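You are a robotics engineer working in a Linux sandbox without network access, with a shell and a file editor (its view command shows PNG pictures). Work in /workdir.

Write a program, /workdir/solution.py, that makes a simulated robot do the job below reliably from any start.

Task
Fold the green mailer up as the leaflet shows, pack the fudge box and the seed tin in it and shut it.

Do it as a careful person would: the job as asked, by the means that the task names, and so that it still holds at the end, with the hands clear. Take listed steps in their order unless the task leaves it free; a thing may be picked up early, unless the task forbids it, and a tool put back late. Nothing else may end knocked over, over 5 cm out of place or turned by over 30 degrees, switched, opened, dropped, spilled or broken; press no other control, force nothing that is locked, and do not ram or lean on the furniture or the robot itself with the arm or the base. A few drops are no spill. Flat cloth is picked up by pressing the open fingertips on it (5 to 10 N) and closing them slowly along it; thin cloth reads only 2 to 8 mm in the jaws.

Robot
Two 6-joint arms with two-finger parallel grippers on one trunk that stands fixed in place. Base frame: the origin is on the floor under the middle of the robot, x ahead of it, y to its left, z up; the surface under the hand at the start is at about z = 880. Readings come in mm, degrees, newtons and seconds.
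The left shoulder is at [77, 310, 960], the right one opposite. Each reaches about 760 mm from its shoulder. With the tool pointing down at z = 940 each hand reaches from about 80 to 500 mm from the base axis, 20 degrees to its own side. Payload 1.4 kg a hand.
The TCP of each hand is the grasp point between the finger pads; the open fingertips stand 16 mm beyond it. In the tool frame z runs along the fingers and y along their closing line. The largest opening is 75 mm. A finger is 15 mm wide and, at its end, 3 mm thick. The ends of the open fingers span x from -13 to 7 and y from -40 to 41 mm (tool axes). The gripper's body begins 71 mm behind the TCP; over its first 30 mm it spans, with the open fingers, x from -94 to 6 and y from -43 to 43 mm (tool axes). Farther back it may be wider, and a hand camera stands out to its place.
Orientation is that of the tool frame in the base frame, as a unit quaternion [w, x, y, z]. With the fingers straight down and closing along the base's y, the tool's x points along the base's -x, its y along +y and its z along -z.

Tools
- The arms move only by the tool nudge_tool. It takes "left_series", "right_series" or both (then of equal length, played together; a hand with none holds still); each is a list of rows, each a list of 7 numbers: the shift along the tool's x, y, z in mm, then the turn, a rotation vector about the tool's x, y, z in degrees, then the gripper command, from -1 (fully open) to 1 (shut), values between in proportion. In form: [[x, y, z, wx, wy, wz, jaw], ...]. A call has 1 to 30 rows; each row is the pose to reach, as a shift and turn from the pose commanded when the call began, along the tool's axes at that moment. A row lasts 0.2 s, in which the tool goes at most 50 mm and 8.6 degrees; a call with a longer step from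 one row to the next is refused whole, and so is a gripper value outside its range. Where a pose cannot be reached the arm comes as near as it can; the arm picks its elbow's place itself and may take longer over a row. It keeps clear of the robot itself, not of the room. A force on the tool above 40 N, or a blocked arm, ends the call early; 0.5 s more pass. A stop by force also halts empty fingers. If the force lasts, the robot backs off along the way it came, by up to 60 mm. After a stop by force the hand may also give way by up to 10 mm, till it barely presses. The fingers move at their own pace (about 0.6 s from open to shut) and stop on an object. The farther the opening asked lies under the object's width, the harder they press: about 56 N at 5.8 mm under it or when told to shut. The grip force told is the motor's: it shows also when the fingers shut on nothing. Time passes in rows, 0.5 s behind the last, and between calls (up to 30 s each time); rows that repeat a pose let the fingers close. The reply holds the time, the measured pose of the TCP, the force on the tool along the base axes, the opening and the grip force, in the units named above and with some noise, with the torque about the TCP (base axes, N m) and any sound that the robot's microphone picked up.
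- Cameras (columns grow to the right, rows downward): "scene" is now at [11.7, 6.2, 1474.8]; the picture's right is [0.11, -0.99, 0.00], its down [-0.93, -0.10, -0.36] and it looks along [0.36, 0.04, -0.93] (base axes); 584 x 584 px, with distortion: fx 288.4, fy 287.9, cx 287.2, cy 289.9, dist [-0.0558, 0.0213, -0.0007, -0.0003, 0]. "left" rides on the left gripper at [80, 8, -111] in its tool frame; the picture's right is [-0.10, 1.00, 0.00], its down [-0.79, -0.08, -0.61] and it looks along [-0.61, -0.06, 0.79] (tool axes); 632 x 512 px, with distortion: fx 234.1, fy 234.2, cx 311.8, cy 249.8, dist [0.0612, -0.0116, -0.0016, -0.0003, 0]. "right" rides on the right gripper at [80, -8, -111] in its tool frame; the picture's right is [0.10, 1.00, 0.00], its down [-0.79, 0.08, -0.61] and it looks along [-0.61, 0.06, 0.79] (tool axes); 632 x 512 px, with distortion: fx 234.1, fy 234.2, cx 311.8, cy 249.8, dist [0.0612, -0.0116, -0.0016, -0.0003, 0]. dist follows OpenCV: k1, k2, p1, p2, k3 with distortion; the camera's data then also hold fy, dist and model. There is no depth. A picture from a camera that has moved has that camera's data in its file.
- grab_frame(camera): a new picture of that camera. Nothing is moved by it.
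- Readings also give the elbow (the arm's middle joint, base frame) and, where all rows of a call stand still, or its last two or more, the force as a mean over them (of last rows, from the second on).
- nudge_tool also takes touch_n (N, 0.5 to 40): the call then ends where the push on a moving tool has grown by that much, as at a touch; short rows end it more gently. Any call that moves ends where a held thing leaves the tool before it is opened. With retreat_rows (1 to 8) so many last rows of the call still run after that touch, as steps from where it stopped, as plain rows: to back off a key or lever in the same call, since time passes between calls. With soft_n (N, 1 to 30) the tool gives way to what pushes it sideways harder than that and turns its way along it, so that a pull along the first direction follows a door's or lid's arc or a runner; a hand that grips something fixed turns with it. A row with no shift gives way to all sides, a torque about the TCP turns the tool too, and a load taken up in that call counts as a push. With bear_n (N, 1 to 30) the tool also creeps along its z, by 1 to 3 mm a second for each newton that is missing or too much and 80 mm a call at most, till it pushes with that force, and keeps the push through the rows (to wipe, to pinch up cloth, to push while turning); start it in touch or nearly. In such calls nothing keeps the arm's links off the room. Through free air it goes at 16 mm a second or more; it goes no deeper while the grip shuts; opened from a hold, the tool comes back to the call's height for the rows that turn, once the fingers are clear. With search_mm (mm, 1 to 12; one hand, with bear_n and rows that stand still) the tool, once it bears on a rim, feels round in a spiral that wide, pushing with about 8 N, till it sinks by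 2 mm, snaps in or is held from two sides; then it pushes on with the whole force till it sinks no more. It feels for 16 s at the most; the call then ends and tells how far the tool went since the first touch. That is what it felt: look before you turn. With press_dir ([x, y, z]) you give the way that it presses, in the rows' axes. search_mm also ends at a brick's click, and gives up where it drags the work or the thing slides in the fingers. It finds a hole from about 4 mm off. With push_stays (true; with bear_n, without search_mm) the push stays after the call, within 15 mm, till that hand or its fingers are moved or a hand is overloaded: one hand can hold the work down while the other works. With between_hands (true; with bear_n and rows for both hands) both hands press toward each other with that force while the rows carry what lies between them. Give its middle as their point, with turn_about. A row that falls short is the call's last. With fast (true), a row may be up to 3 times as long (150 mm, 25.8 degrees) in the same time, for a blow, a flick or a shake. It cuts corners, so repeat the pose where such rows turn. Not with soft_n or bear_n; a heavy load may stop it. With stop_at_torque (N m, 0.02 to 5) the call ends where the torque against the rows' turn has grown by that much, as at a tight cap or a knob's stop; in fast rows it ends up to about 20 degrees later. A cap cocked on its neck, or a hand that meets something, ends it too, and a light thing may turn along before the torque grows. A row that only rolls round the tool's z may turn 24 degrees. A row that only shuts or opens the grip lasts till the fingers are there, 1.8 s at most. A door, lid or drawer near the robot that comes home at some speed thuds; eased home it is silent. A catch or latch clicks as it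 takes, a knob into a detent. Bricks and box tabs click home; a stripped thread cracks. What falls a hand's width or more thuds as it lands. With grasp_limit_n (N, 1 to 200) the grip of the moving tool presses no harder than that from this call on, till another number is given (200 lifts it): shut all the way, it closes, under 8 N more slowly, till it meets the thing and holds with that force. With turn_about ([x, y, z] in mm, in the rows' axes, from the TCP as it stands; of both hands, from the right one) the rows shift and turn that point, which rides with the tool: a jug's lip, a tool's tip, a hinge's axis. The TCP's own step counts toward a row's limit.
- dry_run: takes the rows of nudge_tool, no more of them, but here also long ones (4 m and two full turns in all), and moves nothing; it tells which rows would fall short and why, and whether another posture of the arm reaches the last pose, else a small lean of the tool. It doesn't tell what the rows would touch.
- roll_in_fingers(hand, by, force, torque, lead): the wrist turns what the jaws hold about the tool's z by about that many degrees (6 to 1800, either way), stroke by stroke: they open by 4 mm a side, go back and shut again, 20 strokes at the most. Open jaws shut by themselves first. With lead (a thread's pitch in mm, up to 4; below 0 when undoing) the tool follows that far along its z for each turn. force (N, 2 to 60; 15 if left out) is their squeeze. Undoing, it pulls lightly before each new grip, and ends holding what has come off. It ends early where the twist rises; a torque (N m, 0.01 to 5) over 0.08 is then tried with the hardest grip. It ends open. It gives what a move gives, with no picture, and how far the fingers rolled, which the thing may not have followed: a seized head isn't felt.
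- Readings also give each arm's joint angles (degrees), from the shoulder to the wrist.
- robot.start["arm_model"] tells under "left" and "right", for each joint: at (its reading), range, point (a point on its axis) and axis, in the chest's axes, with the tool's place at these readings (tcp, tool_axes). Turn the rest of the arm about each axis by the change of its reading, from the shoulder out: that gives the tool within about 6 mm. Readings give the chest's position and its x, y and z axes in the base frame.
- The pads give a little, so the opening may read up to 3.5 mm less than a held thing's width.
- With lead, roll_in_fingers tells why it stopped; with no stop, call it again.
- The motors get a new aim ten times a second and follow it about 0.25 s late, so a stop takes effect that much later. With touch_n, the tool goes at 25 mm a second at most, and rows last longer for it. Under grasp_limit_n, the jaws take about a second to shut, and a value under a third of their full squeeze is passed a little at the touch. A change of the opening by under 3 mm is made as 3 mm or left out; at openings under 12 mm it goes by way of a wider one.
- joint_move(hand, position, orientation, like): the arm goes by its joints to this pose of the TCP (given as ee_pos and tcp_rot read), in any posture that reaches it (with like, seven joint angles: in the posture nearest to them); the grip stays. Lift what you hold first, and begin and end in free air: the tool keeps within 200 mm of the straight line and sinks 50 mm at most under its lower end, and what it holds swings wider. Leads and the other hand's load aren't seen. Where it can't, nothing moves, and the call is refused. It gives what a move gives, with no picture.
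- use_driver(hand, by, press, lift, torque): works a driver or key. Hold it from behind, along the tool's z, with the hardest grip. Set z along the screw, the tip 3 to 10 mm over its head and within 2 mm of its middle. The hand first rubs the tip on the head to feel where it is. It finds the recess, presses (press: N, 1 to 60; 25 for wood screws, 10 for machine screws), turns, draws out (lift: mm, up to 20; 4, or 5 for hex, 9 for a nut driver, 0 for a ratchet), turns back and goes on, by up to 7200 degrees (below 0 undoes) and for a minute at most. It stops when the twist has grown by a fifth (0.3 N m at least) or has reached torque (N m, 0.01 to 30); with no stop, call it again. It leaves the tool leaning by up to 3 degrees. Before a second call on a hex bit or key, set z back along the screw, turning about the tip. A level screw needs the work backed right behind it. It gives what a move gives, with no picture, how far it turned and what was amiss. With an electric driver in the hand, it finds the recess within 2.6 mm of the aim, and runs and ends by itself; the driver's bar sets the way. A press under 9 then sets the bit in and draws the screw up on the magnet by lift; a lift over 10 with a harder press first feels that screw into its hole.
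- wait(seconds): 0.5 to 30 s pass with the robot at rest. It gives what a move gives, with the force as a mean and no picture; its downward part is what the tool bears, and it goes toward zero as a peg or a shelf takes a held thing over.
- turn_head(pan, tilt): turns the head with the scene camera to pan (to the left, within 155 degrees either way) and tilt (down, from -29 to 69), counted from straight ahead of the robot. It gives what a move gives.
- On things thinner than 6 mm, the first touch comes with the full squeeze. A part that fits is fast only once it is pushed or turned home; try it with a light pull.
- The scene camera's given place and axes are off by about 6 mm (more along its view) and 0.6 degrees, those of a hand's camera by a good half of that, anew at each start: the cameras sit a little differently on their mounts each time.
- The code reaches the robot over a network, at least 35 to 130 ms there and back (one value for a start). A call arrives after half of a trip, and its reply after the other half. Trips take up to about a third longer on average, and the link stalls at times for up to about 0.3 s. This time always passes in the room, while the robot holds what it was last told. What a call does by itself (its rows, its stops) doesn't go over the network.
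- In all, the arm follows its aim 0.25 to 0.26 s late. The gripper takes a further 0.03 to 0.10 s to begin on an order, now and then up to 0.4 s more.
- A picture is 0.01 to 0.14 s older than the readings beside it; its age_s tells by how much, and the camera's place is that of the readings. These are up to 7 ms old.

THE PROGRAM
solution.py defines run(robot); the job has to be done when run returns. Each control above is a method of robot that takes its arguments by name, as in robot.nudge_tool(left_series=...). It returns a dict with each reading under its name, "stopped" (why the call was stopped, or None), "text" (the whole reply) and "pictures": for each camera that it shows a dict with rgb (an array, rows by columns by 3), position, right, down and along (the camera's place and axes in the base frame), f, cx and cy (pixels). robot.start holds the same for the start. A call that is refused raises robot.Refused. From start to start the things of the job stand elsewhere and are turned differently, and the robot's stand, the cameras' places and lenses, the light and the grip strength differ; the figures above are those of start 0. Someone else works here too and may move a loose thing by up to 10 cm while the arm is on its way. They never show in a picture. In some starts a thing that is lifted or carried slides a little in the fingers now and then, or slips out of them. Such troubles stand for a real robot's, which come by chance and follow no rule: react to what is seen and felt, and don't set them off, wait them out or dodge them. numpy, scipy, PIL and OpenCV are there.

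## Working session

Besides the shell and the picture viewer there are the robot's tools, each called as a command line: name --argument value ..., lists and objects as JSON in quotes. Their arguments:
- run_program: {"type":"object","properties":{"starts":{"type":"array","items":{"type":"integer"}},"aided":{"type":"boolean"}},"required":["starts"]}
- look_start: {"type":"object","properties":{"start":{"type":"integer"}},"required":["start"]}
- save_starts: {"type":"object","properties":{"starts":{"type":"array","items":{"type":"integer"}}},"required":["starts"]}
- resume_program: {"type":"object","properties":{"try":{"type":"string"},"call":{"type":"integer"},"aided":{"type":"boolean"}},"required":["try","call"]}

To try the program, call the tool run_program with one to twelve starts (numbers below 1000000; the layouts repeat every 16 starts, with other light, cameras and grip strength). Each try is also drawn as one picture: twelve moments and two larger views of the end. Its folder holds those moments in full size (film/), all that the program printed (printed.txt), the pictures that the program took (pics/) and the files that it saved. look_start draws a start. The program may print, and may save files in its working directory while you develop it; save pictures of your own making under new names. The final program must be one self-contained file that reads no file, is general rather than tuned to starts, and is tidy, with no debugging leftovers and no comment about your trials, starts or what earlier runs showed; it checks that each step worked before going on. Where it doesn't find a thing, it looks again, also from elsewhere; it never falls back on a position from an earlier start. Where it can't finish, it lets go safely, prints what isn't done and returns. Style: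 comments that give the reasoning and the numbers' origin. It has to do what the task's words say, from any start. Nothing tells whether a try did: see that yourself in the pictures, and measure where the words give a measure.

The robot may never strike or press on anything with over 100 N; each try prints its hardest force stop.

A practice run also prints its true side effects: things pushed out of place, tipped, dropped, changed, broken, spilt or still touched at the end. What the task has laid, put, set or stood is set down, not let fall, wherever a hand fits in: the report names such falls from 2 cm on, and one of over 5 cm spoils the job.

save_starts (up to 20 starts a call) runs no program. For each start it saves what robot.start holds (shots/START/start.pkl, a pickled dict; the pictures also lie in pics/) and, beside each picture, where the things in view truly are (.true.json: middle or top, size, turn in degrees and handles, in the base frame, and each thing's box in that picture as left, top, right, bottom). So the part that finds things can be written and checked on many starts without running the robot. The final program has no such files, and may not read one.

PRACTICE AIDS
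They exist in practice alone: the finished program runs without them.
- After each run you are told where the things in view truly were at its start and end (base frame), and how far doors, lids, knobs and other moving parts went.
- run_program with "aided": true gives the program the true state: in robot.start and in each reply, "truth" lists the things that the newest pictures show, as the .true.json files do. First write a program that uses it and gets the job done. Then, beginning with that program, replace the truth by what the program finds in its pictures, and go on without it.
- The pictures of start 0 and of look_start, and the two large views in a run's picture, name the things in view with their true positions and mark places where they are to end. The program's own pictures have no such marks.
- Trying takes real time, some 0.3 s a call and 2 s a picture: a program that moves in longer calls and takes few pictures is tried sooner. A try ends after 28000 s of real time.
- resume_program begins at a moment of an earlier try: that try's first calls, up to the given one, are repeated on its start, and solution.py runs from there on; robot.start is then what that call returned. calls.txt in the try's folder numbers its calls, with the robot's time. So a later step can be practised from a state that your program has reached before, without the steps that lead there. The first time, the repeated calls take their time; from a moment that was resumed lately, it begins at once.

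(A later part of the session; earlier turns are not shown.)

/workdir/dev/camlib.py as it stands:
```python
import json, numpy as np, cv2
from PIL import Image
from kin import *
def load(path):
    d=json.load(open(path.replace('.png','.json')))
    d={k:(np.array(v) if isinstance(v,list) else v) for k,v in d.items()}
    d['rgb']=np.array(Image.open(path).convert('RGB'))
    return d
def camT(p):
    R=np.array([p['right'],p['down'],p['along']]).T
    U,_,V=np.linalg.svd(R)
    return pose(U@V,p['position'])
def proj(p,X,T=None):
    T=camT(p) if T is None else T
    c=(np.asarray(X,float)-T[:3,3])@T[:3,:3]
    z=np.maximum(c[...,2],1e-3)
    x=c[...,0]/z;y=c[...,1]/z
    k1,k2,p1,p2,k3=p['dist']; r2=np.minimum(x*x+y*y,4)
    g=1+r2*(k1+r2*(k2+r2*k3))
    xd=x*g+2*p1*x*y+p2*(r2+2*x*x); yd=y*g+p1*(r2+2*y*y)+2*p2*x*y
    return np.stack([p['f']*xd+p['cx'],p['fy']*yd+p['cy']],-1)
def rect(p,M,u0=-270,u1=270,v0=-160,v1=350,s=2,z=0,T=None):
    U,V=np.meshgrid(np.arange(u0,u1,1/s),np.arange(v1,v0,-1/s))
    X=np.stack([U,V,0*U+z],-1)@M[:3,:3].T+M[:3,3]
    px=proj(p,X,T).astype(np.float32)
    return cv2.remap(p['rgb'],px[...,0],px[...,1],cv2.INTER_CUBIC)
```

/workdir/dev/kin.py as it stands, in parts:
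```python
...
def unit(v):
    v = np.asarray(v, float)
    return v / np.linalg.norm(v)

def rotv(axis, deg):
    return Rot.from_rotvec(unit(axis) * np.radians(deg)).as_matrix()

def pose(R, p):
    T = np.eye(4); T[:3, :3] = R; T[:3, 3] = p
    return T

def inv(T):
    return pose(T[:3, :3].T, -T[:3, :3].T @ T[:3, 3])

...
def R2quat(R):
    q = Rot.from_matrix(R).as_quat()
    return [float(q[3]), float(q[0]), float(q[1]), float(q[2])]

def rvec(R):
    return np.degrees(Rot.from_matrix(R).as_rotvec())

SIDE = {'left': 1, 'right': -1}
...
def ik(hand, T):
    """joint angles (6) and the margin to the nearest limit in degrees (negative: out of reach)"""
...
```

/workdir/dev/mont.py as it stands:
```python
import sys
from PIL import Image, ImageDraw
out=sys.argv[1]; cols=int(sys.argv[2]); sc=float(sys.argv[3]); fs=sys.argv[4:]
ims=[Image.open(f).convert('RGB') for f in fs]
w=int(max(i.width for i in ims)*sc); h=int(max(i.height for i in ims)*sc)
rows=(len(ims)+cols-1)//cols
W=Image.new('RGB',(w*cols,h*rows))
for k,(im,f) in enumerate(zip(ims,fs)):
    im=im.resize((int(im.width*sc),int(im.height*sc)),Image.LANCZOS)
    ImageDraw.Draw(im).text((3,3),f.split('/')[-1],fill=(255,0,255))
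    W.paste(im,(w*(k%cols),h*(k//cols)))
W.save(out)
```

View /workdir/v/a.png

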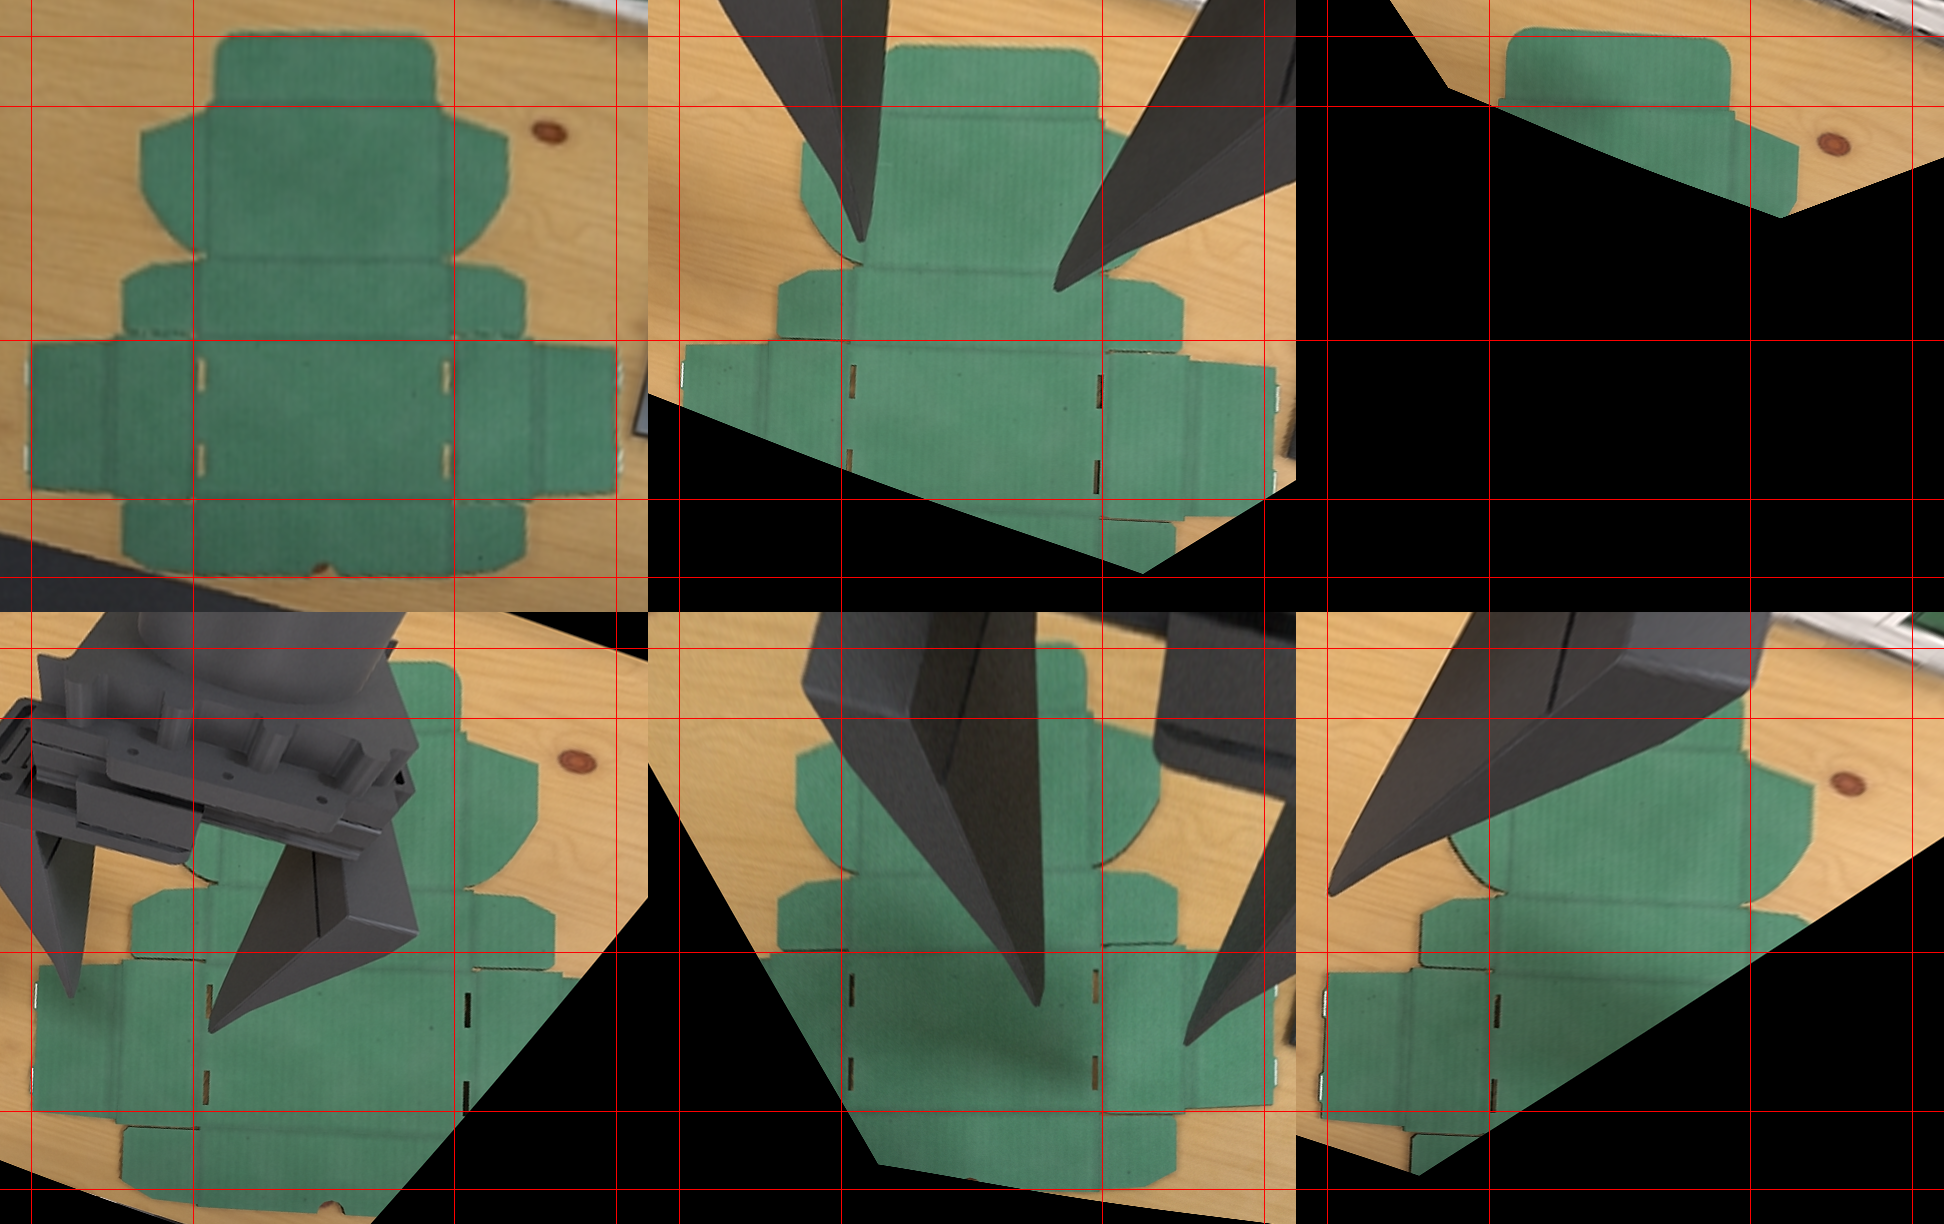

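```bash
cd /workdir/dev; cat > probe2.py <<'EOF'

import pickle
def tool(zdir, xhint):
    z = unit(zdir); x = unit(np.asarray(xhint, float) - z * (z @ xhint))
    return np.array([x, np.cross(z, x), z]).T

def run(robot):
    st = robot.start
    m = [t for t in st['truth'] if t['name'] == 'green mailer'][0]
    M = pose(rotv([0, 0, 1], m['yaw']), m['centre'])
    rng = np.random.default_rng(1)
    log = []
    park = {'left': pose(np.diag([-1., 1, -1]), [250, 520, 1020]), 'right': pose(np.diag([-1., 1, -1]), [250, -400, 1050])}
    def jm(h, T):
        return robot.joint_move(hand=h, position=[float(v) for v in T[:3, 3]], orientation=R2quat(T[:3, :3]))
    for h in SIDE: jm(h, park[h])
    r = robot.grab_frame(camera='scene'); log.append(('scene', None, r))
    for h in SIDE:
        n = 0; qp = ik(h, park[h])[0]
        while n < 22:
            yaw = rng.uniform(-180, 180); tilt = rng.uniform(0, 45); ta = rng.uniform(0, 360)
            R = rotv([np.cos(np.radians(ta)), np.sin(np.radians(ta)), 0], tilt) @ rotv([0, 0, 1], yaw) @ np.diag([-1., 1, -1])
            p = (M @ [rng.uniform(-220, 220), rng.uniform(-130, 200), 0, 1])[:3]; p[2] = rng.uniform(815, 900)
            T = pose(R, p); q, mar = ik(h, T)
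            if mar < 6 or np.abs(q - qp).max() > 85: continue
            c = (T @ [80, 0, -111, 1])[:3]; d = R @ unit([-0.4, 0, 0.92])
            if d[2] > -0.75: continue
            hit = inv(M) @ np.append(c + d * (741 - c[2]) / d[2], 1)
            if abs(hit[0]) > 130 or not -80 < hit[1] < 130: continue
            try: r = jm(h, T)
            except robot.Refused as e:
                print('refused', e); continue
            r = robot.wait(seconds=0.5)
            g = robot.grab_frame(camera=h); log.append((h, r, g)); n += 1; qp = q
        jm(h, park[h])
    # views of the right hand from the left one
    down = np.diag([-1., 1, -1])
    for yaw, jaw in [(0, -1), (0, 1), (60, 1), (60, -1), (-60, -1), (-100, -1), (-100, 1)]:
        jm('right', pose(rotv([0, 0, 1], yaw) @ down, [400, -60, 860]))
        robot.nudge_tool(right_series=[[0, 0, 0, 0, 0, 0, jaw]] * 3)
        if yaw == 0 and jaw == -1:
            jm('left', pose(tool([0.15, -0.75, -0.65], [0, 0, 1.]), [400, 110, 830]))
        r = robot.wait(seconds=0.5)
        g = robot.grab_frame(camera='left'); log.append(('look', r, g))
        g = robot.grab_frame(camera='right'); log.append(('own', r, g))
    pickle.dump(log, open('log.pkl', 'wb'))
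EOF
python3 -c "
from kin import *
def tool(zdir, xhint):
    z = unit(zdir); x = unit(np.asarray(xhint, float) - z * (z @ xhint))
    return np.array([x, np.cross(z, x), z]).T
for xh in [[0,0,1.],[0,0,-1.],[-1.,0,0]]:
  print(ik('left',pose(tool([0.15,-0.75,-0.65],xh),[400,110,830])))
"
```

```text
(array([  6.96186723,  30.31071327, 131.62623386,  -2.1871758 ,
        43.6491008 , 117.01516529]), np.float64(0.9848347107147646))
(array([ 16.28195436,  20.65822861, 125.73147796,   5.01941017,
        47.5196133 , -51.09576601]), np.float64(45.51961329874366))
(array([  9.61698736,  30.76162021, 117.44842761,   8.99347707,
        44.62360378,  23.18275371]), np.float64(42.62360377909185))
```

```bash
cd /workdir/dev; sed -i 's/tool(\[0.15, -0.75, -0.65\], \[0, 0, 1.\]), \[400, 110, 830\]/tool([0.1, -0.85, -0.5], [-1., 0, 0.3]), [360, 60, 850]/' probe2.py; sed -i 's/\[400, -60, 860\]/[450, -90, 810]/; s/\[360, 60, 850\]/[380, 30, 830]/' probe2.py; cat kin.py probe2.py > ../solution.py
```

```text
(no output)
```

run_program --starts '[0,12]' --aided true

```text
start 0: the program crashed; ended at 1 s after 2 calls; force stops 0; side effects: none; picture: runs/003_start0/film.png
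truly, at the start (base frame, mm): green mailer middle [352.0, 92.0, 741.0], turned -76.0 degrees; fudge box middle [465.0, -228.0, 759.0], turned 94.0 degrees; green mailer inside top [356.0, 93.0, 743.0], turned -76.0 degrees; seed tin middle [565.0, -226.0, 758.0], turned 87.0 degrees; coffee bean beaker middle [390.0, -600.0, 920.0], turned 90.0 degrees; sponge middle [535.0, -505.0, 896.0]; green mailer left inner wall middle [299.0, 298.0, 741.0], turned to 0.0 degrees (shut 90.0, open 0.0); green mailer left wall top middle [308.0, 263.0, 741.0], turned to 0.0 degrees (shut 90.0, open 0.0); green mailer left outer wall middle [317.0, 229.0, 741.0], turned to 0.0 degrees (shut 90.0, open 0.0); green mailer left back ear middle [413.0, 247.0, 741.0], turned to 0.0 degrees (shut 90.0, open 0.0); green mailer left front ear middle [224.0, 198.0, 741.0], turned to -0.0 degrees (shut 90.0, open 0.0); green mailer left lid wing middle [513.0, 259.0, 741.0], turned to 0.0 degrees (shut 90.0, open 0.0); gift board middle [515.0, -227.0, 744.0], turned 91.0 degrees
truly, at the end (base frame, mm): green mailer middle [352.0, 92.0, 741.0], turned -76.0 degrees; fudge box middle [465.0, -228.0, 759.0], turned 94.0 degrees; green mailer inside top [356.0, 93.0, 743.0], turned -76.0 degrees; seed tin middle [565.0, -226.0, 758.0], turned 87.0 degrees; coffee bean beaker middle [390.0, -600.0, 920.0], turned 90.0 degrees; sponge middle [535.0, -505.0, 896.0]; green mailer left inner wall middle [299.0, 298.0, 741.0], turned to 0.0 degrees (shut 90.0, open 0.0); green mailer left wall top middle [308.0, 263.0, 741.0], turned to 0.0 degrees (shut 90.0, open 0.0); green mailer left outer wall middle [317.0, 229.0, 741.0], turned to 0.0 degrees (shut 90.0, open 0.0); green mailer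 left back ear middle [413.0, 247.0, 741.0], turned to 0.0 degrees (shut 90.0, open 0.0); green mailer left front ear middle [224.0, 198.0, 741.0], turned to -0.0 degrees (shut 90.0, open 0.0); gift board middle [515.0, -227.0, 744.0], turned 91.0 degrees
truly, parts that move: green mailer left inner wall turns from 90 (shut) to 0 (open) degrees: 0 at the start, 0 to 0 on the way, 0 at the end; green mailer left wall top turns from 90 (shut) to 0 (open) degrees: 0 at the start, 0 to 0 on the way, 0 at the end; green mailer left outer wall turns from 90 (shut) to 0 (open) degrees: 0 at the start, 0 to 0 on the way, 0 at the end; green mailer left back ear turns from 90 (shut) to 0 (open) degrees: 0 at the start, 0 to 0 on the way, 0 at the end; green mailer left front ear turns from 90 (shut) to 0 (open) degrees: -0 at the start, -0 to -0 on the way, -0 at the end; green mailer left lid wing turns from 90 (shut) to 0 (open) degrees: 0 at the start, 0 to 0 on the way, 0 at the end
Traceback (most recent call last):
  File "solution.py", line 82, in run
    for h in SIDE: jm(h, park[h])
                   ~~^^^^^^^^^^^^
  File "solution.py", line 81, in jm
    return robot.joint_move(hand=h, position=[float(v) for v in T[:3, 3]], orientation=R2quat(T[:3, :3]))
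           ~~~~~~~~~~~~~~~~^^^^^^^^^^^^^^^^^^^^^^^^^^^^^^^^^^^^^^^^^^^^^^^^^^^^^^^^^^^^^^^^^^^^^^^^^^^^^^
Refused: it found no way there; nothing moved

start 12: the program crashed; ended at 1 s after 2 calls; force stops 0; side effects: none; picture: runs/003_start12/film.png
truly, at the start (base frame, mm): green mailer middle [440.0, 82.0, 741.0], turned -68.0 degrees; fudge box middle [514.0, -257.0, 759.0], turned -104.0 degrees; green mailer inside top [444.0, 84.0, 743.0], turned -68.0 degrees; seed tin middle [419.0, -227.0, 758.0], turned -111.0 degrees; coffee bean beaker middle [390.0, -650.0, 920.0], turned 90.0 degrees; sponge middle [535.0, -555.0, 896.0]; green mailer left inner wall middle [361.0, 279.0, 741.0], turned to 0.0 degrees (shut 90.0, open 0.0); green mailer left wall top middle [374.0, 246.0, 741.0], turned to 0.0 degrees (shut 90.0, open 0.0); green mailer left back ear middle [480.0, 244.0, 741.0], turned to 0.0 degrees (shut 90.0, open 0.0); green mailer left outer wall middle [387.0, 213.0, 741.0], turned to 0.0 degrees (shut 90.0, open 0.0); green mailer left lid wing middle [578.0, 269.0, 741.0], turned to 0.0 degrees (shut 90.0, open 0.0); green mailer left front ear middle [299.0, 171.0, 741.0], turned to -0.0 degrees (shut 90.0, open 0.0); gift board middle [467.0, -242.0, 744.0], turned -107.0 degrees; grounds cup middle [720.0, -680.0, 920.0], turned 90.0 degrees
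truly, at the end (base frame, mm): green mailer middle [440.0, 82.0, 741.0], turned -68.0 degrees; fudge box middle [514.0, -257.0, 759.0], turned -104.0 degrees; green mailer inside top [444.0, 84.0, 743.0], turned -68.0 degrees; seed tin middle [419.0, -227.0, 758.0], turned -111.0 degrees; coffee bean beaker middle [390.0, -650.0, 920.0], turned 90.0 degrees; sponge middle [535.0, -555.0, 896.0]; green mailer left inner wall middle [361.0, 279.0, 741.0], turned to 0.0 degrees (shut 90.0, open 0.0); gift board middle [467.0, -242.0, 744.0], turned -107.0 degrees; green mailer left wall top middle [374.0, 246.0, 741.0], turned to 0.0 degrees (shut 90.0, open 0.0); green mailer left outer wall middle [387.0, 213.0, 741.0], turned to 0.0 degrees (shut 90.0, open 0.0); grounds cup middle [720.0, -680.0, 920.0], turned 90.0 degrees; green mailer left front ear middle [299.0, 171.0, 741.0], turned to -0.0 degrees (shut 90.0, open 0.0); green mailer left back ear middle [480.0, 244.0, 741.0], turned to 0.0 degrees (shut 90.0, open 0.0)
truly, parts that move: green mailer left inner wall turns from 90 (shut) to 0 (open) degrees: 0 at the start, 0 to 0 on the way, 0 at the end; green mailer left wall top turns from 90 (shut) to 0 (open) degrees: 0 at the start, 0 to 0 on the way, 0 at the end; green mailer left back ear turns from 90 (shut) to 0 (open) degrees: 0 at the start, 0 to 0 on the way, 0 at the end; green mailer left outer wall turns from 90 (shut) to 0 (open) degrees: 0 at the start, 0 to 0 on the way, 0 at the end; green mailer left lid wing turns from 90 (shut) to 0 (open) degrees: 0 at the start, 0 to 0 on the way, 0 at the end; green mailer left front ear turns from 90 (shut) to 0 (open) degrees: -0 at the start, -0 to -0 on the way, -0 at the end
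Traceback (most recent call last):
  File "solution.py", line 82, in run
    for h in SIDE: jm(h, park[h])
                   ~~^^^^^^^^^^^^
  File "solution.py", line 81, in jm
    return robot.joint_move(hand=h, position=[float(v) for v in T[:3, 3]], orientation=R2quat(T[:3, :3]))
           ~~~~~~~~~~~~~~~~^^^^^^^^^^^^^^^^^^^^^^^^^^^^^^^^^^^^^^^^^^^^^^^^^^^^^^^^^^^^^^^^^^^^^^^^^^^^^^
Refused: it found no way there; nothing moved
```

```bash
ls /workdir/runs
```

```text
002_start0
003_start0
003_start12
```

```bash
cd /workdir/dev; python3 - <<'EOF'
s=open('probe2.py').read()
s=s.replace("[250, 520, 1020]","[280, 500, 970]").replace("[250, -400, 1050]","[290, -380, 970]")
open('probe2.py','w').write(s)
from kin import *
d=np.diag([-1.,1,-1])
print(ik('left',pose(d,[280,500,970])),ik('right',pose(d,[290,-380,970])),ik('right',pose(d,[250,-400,1050])))
def tool(zdir, xhint):
    z = unit(zdir); x = unit(np.asarray(xhint, float) - z * (z @ xhint))
    return np.array([x, np.cross(z, x), z]).T
print(ik('left',pose(tool([0.1, -0.85, -0.5], [-1., 0, 0.3]), [380, 30, 830])))
for y in [0,60,-60,-100]: print(ik('right',pose(rotv([0,0,1],y)@d,[450,-90,810])))
EOF
sed -i 's/(-100, -1), (-100, 1)/(-80, 1)/' probe2.py; cat kin.py probe2.py > ../solution.py
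```

```text
(array([-37.1466867 ,  12.92744497,  92.42555525,  74.64699978,
        90.        , -37.1466867 ]), np.float64(13.353000220991305)) (array([-16.27626294,   2.94283986, 103.85220807,  73.20495206,
        90.        , -16.27626294]), np.float64(14.795047936422634)) (array([-23.13946176,  -1.92284643,  90.40969321,  91.51315322,
        90.        , -23.13946176]), np.float64(-3.513153222470521))
(array([ 18.85407865,  36.37094763, 122.4064392 , -15.22841937,
        38.83795391,  54.87070854]), np.float64(36.83795390526063))
(array([25.82099197, 55.32490293, 62.17221696, 62.50288011, 90.        ,
       25.82099197]), np.float64(25.49711988966746))
(array([ 31.05622007,  54.9884693 ,  62.80633961,  62.20519109,
        90.        , -28.94377993]), np.float64(25.794808907890285))
(array([22.64690211, 46.46296728, 78.57901369, 54.95801903, 90.        ,
       82.64690211]), np.float64(33.04198097050758))
(array([ 23.55213043,  40.27409625,  89.62498426,  50.10091949,
        90.        , 123.55213043]), np.float64(-5.55213043031732))
```

run_program --starts '[0]' --aided true

```text
start 0: the program ran to its end; ended at 134 s after 169 calls; force stops 0; side effects: none; picture: runs/004_start0/film.png
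truly, at the start (base frame, mm): green mailer middle [352.0, 92.0, 741.0], turned -76.0 degrees; fudge box middle [465.0, -228.0, 759.0], turned 94.0 degrees; green mailer inside top [356.0, 93.0, 743.0], turned -76.0 degrees; seed tin middle [565.0, -226.0, 758.0], turned 87.0 degrees; coffee bean beaker middle [390.0, -600.0, 920.0], turned 90.0 degrees; sponge middle [535.0, -505.0, 896.0]; green mailer left inner wall middle [299.0, 298.0, 741.0], turned to 0.0 degrees (shut 90.0, open 0.0); green mailer left wall top middle [308.0, 263.0, 741.0], turned to 0.0 degrees (shut 90.0, open 0.0); green mailer left outer wall middle [317.0, 229.0, 741.0], turned to 0.0 degrees (shut 90.0, open 0.0); green mailer left back ear middle [413.0, 247.0, 741.0], turned to 0.0 degrees (shut 90.0, open 0.0); green mailer left front ear middle [224.0, 198.0, 741.0], turned to -0.0 degrees (shut 90.0, open 0.0); green mailer left lid wing middle [513.0, 259.0, 741.0], turned to 0.0 degrees (shut 90.0, open 0.0); gift board middle [515.0, -227.0, 744.0], turned 91.0 degrees
truly, at the end (base frame, mm): green mailer middle [352.0, 92.0, 741.0], turned -76.0 degrees; fudge box middle [465.0, -228.0, 759.0], turned 94.0 degrees; green mailer inside top [356.0, 93.0, 743.0], turned -76.0 degrees; seed tin middle [565.0, -226.0, 758.0], turned 87.0 degrees; green mailer right inner wall middle [405.0, -113.0, 741.0], turned to 0.0 degrees (shut 90.0, open 0.0); green mailer right wall top middle [397.0, -79.0, 741.0], turned to 0.0 degrees (shut 90.0, open 0.0); green mailer right outer wall middle [388.0, -44.0, 741.0], turned to 0.0 degrees (shut 90.0, open 0.0); green mailer right back ear middle [481.0, -14.0, 741.0], turned to 0.0 degrees (shut 90.0, open 0.0); green mailer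 back wall middle [448.0, 117.0, 741.0], turned to -0.0 degrees (shut 90.0, open 0.0); green mailer front wall middle [257.0, 67.0, 741.0], turned to 0.0 degrees (shut 90.0, open 0.0); green mailer right front ear middle [291.0, -63.0, 741.0], turned to -0.0 degrees (shut 90.0, open 0.0); gift board middle [515.0, -227.0, 744.0], turned 91.0 degrees; green mailer right lid wing middle [574.0, 24.0, 741.0], turned to 0.0 degrees (shut 90.0, open 0.0); green mailer lid middle [542.0, 141.0, 741.0], turned to 0.0 degrees (shut 90.0, open 0.0); green mailer left outer wall middle [317.0, 229.0, 741.0], turned to 0.0 degrees (shut 90.0, open 0.0); green mailer left back ear middle [413.0, 247.0, 741.0], turned to 0.0 degrees (shut 90.0, open 0.0)
truly, parts that move: green mailer left inner wall turns from 90 (shut) to 0 (open) degrees: 0 at the start, 0 to 0 on the way, 0 at the end; green mailer left wall top turns from 90 (shut) to 0 (open) degrees: 0 at the start, 0 to 0 on the way, 0 at the end; green mailer left outer wall turns from 90 (shut) to 0 (open) degrees: 0 at the start, 0 to 0 on the way, 0 at the end; green mailer left back ear turns from 90 (shut) to 0 (open) degrees: 0 at the start, 0 to 0 on the way, 0 at the end; green mailer left front ear turns from 90 (shut) to 0 (open) degrees: -0 at the start, -0 to -0 on the way, -0 at the end; green mailer left lid wing turns from 90 (shut) to 0 (open) degrees: 0 at the start, 0 to 0 on the way, 0 at the end; green mailer right inner wall turns from 90 (shut) to 0 (open) degrees: 0 at the start, 0 to 0 on the way, 0 at the end; green mailer right front ear turns from 90 (shut) to 0 (open) degrees: -0 at the start, -0 to -0 on the way, -0 at the end
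refused it found no way there; nothing moved
```

```bash
ls /workdir/runs
```

```text
002_start0
003_start0
003_start12
004_start0
```

```bash
cd /workdir/runs/004_start0; ls pics/*.png | tail -15 | tr '\n' ' '; ls -l --time-style=full-iso pics/*.png | awk '{print $7}' | cut -c1-10 | sort | tr '\n' ' '; cd pics; python3 ../../../dev/mont.py /workdir/v/a.png 3 1 $(ls *_left.png | tail -6)
```

```text
pics/148_right.png pics/152_right.png pics/155_right.png pics/162_left.png pics/163_right.png pics/168_left.png pics/169_right.png pics/173_left.png pics/174_right.png pics/179_left.png pics/180_right.png pics/184_left.png pics/185_right.png pics/190_left.png pics/191_right.png 00:00:00.0 00:00:00.0 00:00:00.0 00:00:00.0 00:00:00.0 00:00:00.0 00:00:00.0 00:00:00.0 00:00:00.0 00:00:00.0 00:00:00.0 00:00:00.0 00:00:00.0 00:00:00.0 00:00:00.0 00:00:00.0 00:00:00.0 00:00:00.0 00:00:00.0 00:00:00.0 00:00:00.0 00:00:00.0 00:00:00.0 00:00:00.0 00:00:00.0 00:00:00.0 00:00:00.0 00:00:00.0 00:00:00.0 00:00:00.0 00:00:00.0 00:00:00.0 00:00:00.0 00:00:00.0 00:00:00.0 00:00:00.0 00:00:00.0 00:00:00.0 00:00:00.0 00:00:00.0 00:00:00.0 00:00:00.0 00:00:00.0 00:00:00.0 00:00:00.0 00:00:00.0 00:00:00.0 00:00:00.0 00:00:00.0 00:00:00.0 00:00:00.0 00:00:00.0 00:00:00.0 00:00:00.0 00:00:00.0 00:00:00.0 00:00:00.0 00:00:00.0 00:00:00.0 00:00:00.0 
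```

View /workdir/v/a.png

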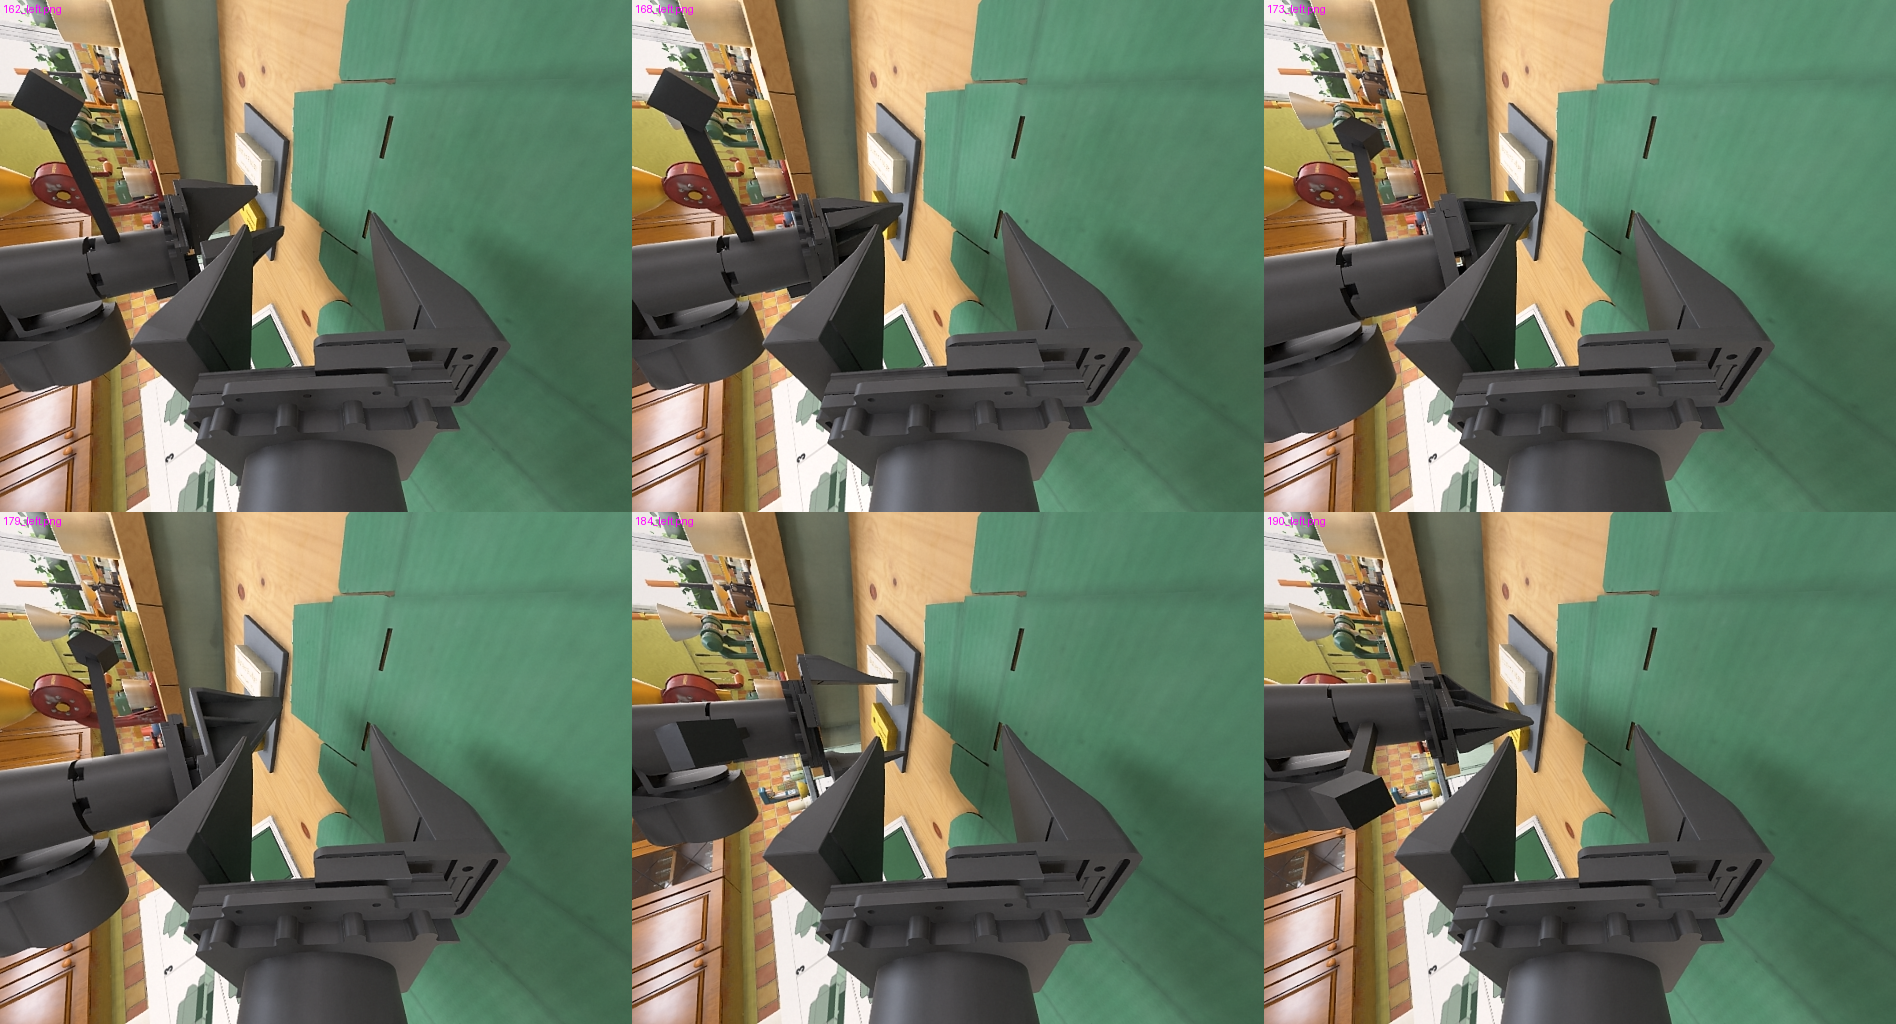

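```bash
cd /workdir/dev; cat > fit0.py <<'EOF'
from camlib import *
import pickle
from scipy.ndimage import map_coordinates, gaussian_filter
from scipy.optimize import least_squares
np.set_printoptions(precision=2,suppress=True,linewidth=200)
def half_edges():
    # right half, material on the left of travel (counter-clockwise)
    E=[[(14,-131),(105,-131)],[(108,-129),(141,-128)],[(146,-126),(165,-116)],[(167,-112),(167,-72)],
       [(182,-62),(243,-62)],[(243.5,-60),(243.5,-51)],[(243.5,-20),(243.5,0)],[(243.5,0),(243.5,20)],[(243.5,51),(243.5,60)],[(243,62),(182,62)],
       [(167,72),(167,112)],[(165,116),(146,126)],[(153,192),(153,237)],[(150,240),(100,255)],[(92,266),(92,300)],[(70,322),(0,322)],
       [(99.8,23),(99.8,48)],[(104.2,48),(104.2,23)],[(99.8,-48),(99.8,-23)],[(104.2,-23),(104.2,-48)]]
    return E
def samples(E,step=4):
    P=[];N=[];I=[]
    for k,(a,b) in enumerate(E):
        a=np.array(a,float);b=np.array(b,float);L=np.linalg.norm(b-a);d=(b-a)/L
        for t in np.linspace(0,1,max(2,int(L/step))):
            for s in (1,-1):
                P.append([*((a+t*(b-a))*[s,1]),0]);N.append([d[1]*s,-d[0],0]);I.append(k)
    return np.array(P),np.array(N),np.array(I)
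def green(rgb):
    f=rgb.astype(np.float32); return (f[...,1]-f[...,0])/(f[...,1]+f[...,0]+20)
def search(p,g,X,Nn,T,w):
    a=proj(p,X,T); tang=np.cross(Nn,[0,0,1]); t=proj(p,X+tang,T)-a; t/=np.linalg.norm(t,axis=1,keepdims=True)+1e-9
    n=np.stack([t[:,1],-t[:,0]],1); n*=np.sign(((proj(p,X+Nn,T)-a)*n).sum(1))[:,None]
    s=np.arange(-w-3,w+3.01,0.5); q=a[:,None]+n[:,None]*s[None,:,None]
    v=map_coordinates(g,[q[...,1],q[...,0]],order=1,cval=np.nan)
    lum=map_coordinates(p['rgb'][...,0].astype(np.float32),[q[...,1],q[...,0]],order=1)
    d=v[:,4:-8]-v[:,8:-4]; ins=v[:,:-12]; out=np.minimum(v[:,12:],v[:,9:-3])
    ok=(ins>0.08)&(out<-0.045); d=np.where(ok,d,0); d=np.nan_to_num(d)
    k=(d*(1-0.3*np.abs(s[6:-6])/w)).argmax(1); r=np.arange(len(a)); good=(d[r,k]>0.05)&(k>0)&(k<d.shape[1]-1)
    k=np.clip(k,1,d.shape[1]-2); den=d[r,k-1]-2*d[r,k]+d[r,k+1]
    off=s[6:-6][k]+0.5*np.clip(0.5*(d[r,k-1]-d[r,k+1])/np.where(np.abs(den)>1e-9,den,1),-.5,.5)
    good&=((X-T[:3,3])@T[:3,2])>30
    return a+n*off[:,None],n,good
def dT(x): return pose(Rot.from_rotvec(np.radians(x[3:])).as_matrix(),x[:3])
def fitview(p,M,P,N,T=None,ws=(24,14,8,4,3)):
    g=gaussian_filter(green(p['rgb']),0.6); T=camT(p) if T is None else T
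    X=P@M[:3,:3].T+M[:3,3]; Nn=N@M[:3,:3].T; x=np.zeros(6)
    for w in ws:
        e,n,ok=search(p,g,X,Nn,T@dT(x),w)
        f=lambda x:np.concatenate([((proj(p,X[ok],T@dT(x))-e[ok])*n[ok]).sum(1),x/np.array([10,10,10,3,3,3])])
        s=least_squares(f,x,loss='cauchy',f_scale=max(w/5,0.5)); x=s.x
    return T@dT(x),e,n,ok,np.median(np.abs(s.fun[:-6]))
def trueM(truth):
    L={'back wall':(0,99),'front wall':(0,-99),'left outer wall':(-141,0),'right outer wall':(141,0),'left inner wall':(-212,0),'right inner wall':(212,0),'left wall top':(-176.7,0),'right wall top':(176.7,0),'lid':(0,196.5),'':(0,0)}
    A=[];B=[]
    for t in truth:
        n=t['name'][13:]
        if t['name'].startswith('green mailer') and n in L: A.append(L[n]);B.append(t['centre'][:2])
    A=np.array(A,float);B=np.array(B);a=A-A.mean(0);b=B-B.mean(0)
    th=np.degrees(np.arctan2((a[:,0]*b[:,1]-a[:,1]*b[:,0]).sum(),(a*b).sum())); R=rotv([0,0,1],th)
    return pose(R,[*(B.mean(0)-R[:2,:2]@A.mean(0)),742.9])
if __name__=='__main__':
    log=pickle.load(open('../runs/004_start0/log.pkl','rb'))
    tr={}
    for h,r,g in log:
        for t in g['truth']: tr[t['name']]=t
    M=trueM(tr.values()); print(M, rvec(M[:3,:3]))
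    P,N,I=samples(half_edges()); out=[]; acc=0; cnt=0
    for h,r,g in log:
        if h not in SIDE: continue
        p=g['pictures'][h]; T,e,n,ok,res=fitview(p,M,P,N)
        d=inv(camT(p))@T
        print(h,np.delete(r[h+'_joint angles'],2),ok.sum(),round(res,2),d[:3,3],rvec(d[:3,:3]))
        out.append((h,r,p,T,res,ok.sum()))
    pickle.dump((M,out),open('fit0.pkl','wb'))
EOF
python3 fit0.py
```

```text
[[  0.25   0.97   0.   352.28]
 [ -0.97   0.25   0.    92.17]
 [  0.     0.     1.   742.9 ]
 [  0.     0.     0.     1.  ]] [  0.     0.   -75.48]
left [ 30.7   5.3 119.8  44.7  95.8 -76.3] 226 0.2 [-4.38  0.62 -0.31] [ 0.55  1.83 -2.02]
left [  33.4   10.2  119.8   56.1   83.7 -107.2] 134 0.19 [-6.28  0.31 -1.04] [ 0.81  1.88 -2.37]
left [ 52.4  42.5  81.5  71.8  90.6 -85. ] 151 0.2 [-4.68 -0.36  1.65] [ 1.08  1.97 -2.28]
left [ 38.5  52.   66.2  58.   92.4 -38.1] 128 0.2 [-2.66 -3.33 -0.65] [ 0.42  2.38 -1.8 ]
left [ 47.4  -0.6 132.9  37.4 113.5 -36.9] 225 0.23 [-4.42 -0.41  0.65] [ 0.78  2.41 -1.51]
left [ 35.5  25.9  99.   48.8  81.2 -72.8] 142 0.22 [-6.47 -0.66 -1.85] [ 0.88  2.24 -2.15]
left [ 17.1  -6.5 140.5  37.2  75.1 -68.2] 185 0.2 [-3.33  1.46 -1.49] [ 0.63  2.12 -1.94]
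left [  37.6   52.9   64.5   79.8   90.6 -104.4] 181 0.24 [-5.01 -1.26  0.49] [ 0.54  1.85 -2.38]
left [  47.3   51.1   66.6   71.9   79.5 -103.6] 151 0.21 [-6.28 -1.7   1.35] [ 0.98  1.51 -2.57]
left [  24.8   18.3  112.9   37.2   75.3 -103.8] 169 0.24 [-7.54  0.06 -1.16] [ 0.62  1.84 -2.48]
left [ 25.8  26.1  92.   57.9  89.1 -29.4] 213 0.17 [-2.15  1.11  0.26] [ 0.45  2.43 -1.68]
left [ 34.5   1.3 131.8  35.2  84.2  26.2] 220 0.2 [-1.74  0.61  3.09] [-0.42  2.85 -1.13]
left [ 45.6  20.2 108.3  58.1 101.2 -45.5] 164 0.24 [-2.84 -0.22  0.56] [ 0.53  2.46 -1.79]
left [ 20.8  18.8 120.3  43.   89.5  -1.7] 180 0.2 [-1.84  1.54  2.49] [-0.1   2.66 -1.53]
left [ 22.3   1.5 122.8  53.1  88.8  33.9] 272 0.21 [-2.67  1.88  3.32] [-0.7   2.8  -1.59]
left [ 9.1 40.5 91.1 50.  65.9 82.3] 156 0.2 [-6.08  4.2   4.33] [-0.91  2.21 -2.1 ]
left [44.  44.2 71.8 70.2 84.5 50.8] 211 0.22 [-2.93 -0.02  6.19] [-1.05  2.76 -1.46]
left [28.8 31.8 93.6 48.9 93.4 87.8] 136 0.18 [-5.29  1.07  7.3 ] [-1.3   2.52 -1.7 ]
left [  8.3  12.4 132.3  19.4  82.9  28.7] 158 0.23 [-3.59  1.42  3.23] [-0.52  2.49 -1.46]
left [-13.2  34.3 110.4  38.6  61.   89. ] 163 0.25 [-8.17  1.96  1.49] [-0.79  1.94 -2.03]
left [ 30.7  27.6 103.   51.2  98.6 105.7] 161 0.18 [-6.71  1.19  6.27] [-1.18  2.22 -2.03]
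left [13.5 46.2 89.9 28.6 53.3 57.2] 90 0.25 [-4.5   4.82  4.55] [-0.57  2.65 -1.49]
right [ 61.8  43.   73.6  64.9 120.2 -53.5] 200 0.22 [-1.4  -2.35 12.1 ] [-1.38  0.43  0.18]
right [56.8 53.7 46.8 81.5 83.8  2.9] 184 0.13 [-4.44 -6.5   9.32] [-1.08  1.27 -0.03]
right [49.4 21.8 99.1 58.2 93.6 12. ] 174 0.2 [-2.84 -4.76  7.09] [-0.84  1.32  0.43]
right [ 57.6  41.5  89.2  38.8 108.1 -60.1] 154 0.22 [-2.83 -5.09 10.81] [-1.4   0.37 -0.3 ]
right [ 66.2  47.2  76.2  38.9 101.9 -62. ] 109 0.14 [ 0.18 -7.39 10.51] [-1.49  0.25 -0.63]
right [45.7 56.8 49.8 74.3 90.  -1.3] 172 0.2 [-5.82 -6.26  8.54] [-1.28  1.05  0.23]
right [49.2 39.4 72.4 75.2 96.6  6.3] 159 0.2 [-2.56 -4.71  9.24] [-1.1   1.17  0.7 ]
right [35.3 55.9 43.2 77.7 88.9 10.1] 169 0.22 [-6.91 -5.43  5.99] [-1.13  1.23  0.42]
right [37.8 21.  98.5 43.1 91.9 39.7] 192 0.21 [-6.44 -3.05  4.05] [-0.37  1.45  0.41]
right [ 68.3  19.7 112.6  43.5 121.9 -42.6] 224 0.17 [-0.09 -0.75 10.36] [-1.11  0.71  0.11]
right [ 15.5  11.4 125.5  33.2  56.   33.3] 253 0.21 [-7.41 -0.65  2.44] [-0.72  2.36 -0.02]
right [50.1 46.  75.8 57.4 85.7 92.2] 156 0.16 [-5.69 -0.52  6.33] [0.97 0.93 0.08]
right [ 49.2  50.1  67.1  34.   78.6 105.2] 129 0.21 [-10.03   1.04   5.19] [ 0.99  1.19 -0.87]
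right [ 49.2  49.9  56.2  80.8 101.5  66. ] 175 0.24 [-2.85 -4.13  6.39] [0.69 0.95 0.81]
right [ 36.6  46.5  77.4  48.4  88.9 107.1] 126 0.26 [-5.77  1.73  5.64] [ 1.12  0.72 -0.19]
right [ 50.   14.9 116.7  32.5  96.4  78.2] 195 0.18 [-5.43 -2.44  3.26] [0.69 1.14 0.02]
right [59.6 55.9 54.4 66.3 98.  25.8] 176 0.22 [-5.42 -6.78  8.31] [-0.36  1.38  0.48]
right [27.  58.3 49.2 76.5 73.7 24.3] 186 0.24 [-8.65 -2.49  6.42] [-1.13  1.78  0.48]
right [55.6 29.6 90.  54.9 94.4 17.7] 229 0.18 [-2.94 -5.28  7.25] [-0.52  1.34  0.31]
right [36.2 58.9 47.7 71.3 93.  85.7] 124 0.22 [-6.64  1.58  6.21] [1.2  0.99 0.25]
right [37.2 46.4 74.9 56.3 82.9 96.5] 127 0.19 [-5.22  0.77  5.77] [0.86 0.86 0.1 ]
right [54.7 44.3 65.2 65.4 87.8 73.7] 231 0.19 [-6.65 -3.2   6.54] [0.69 1.11 0.11]
```

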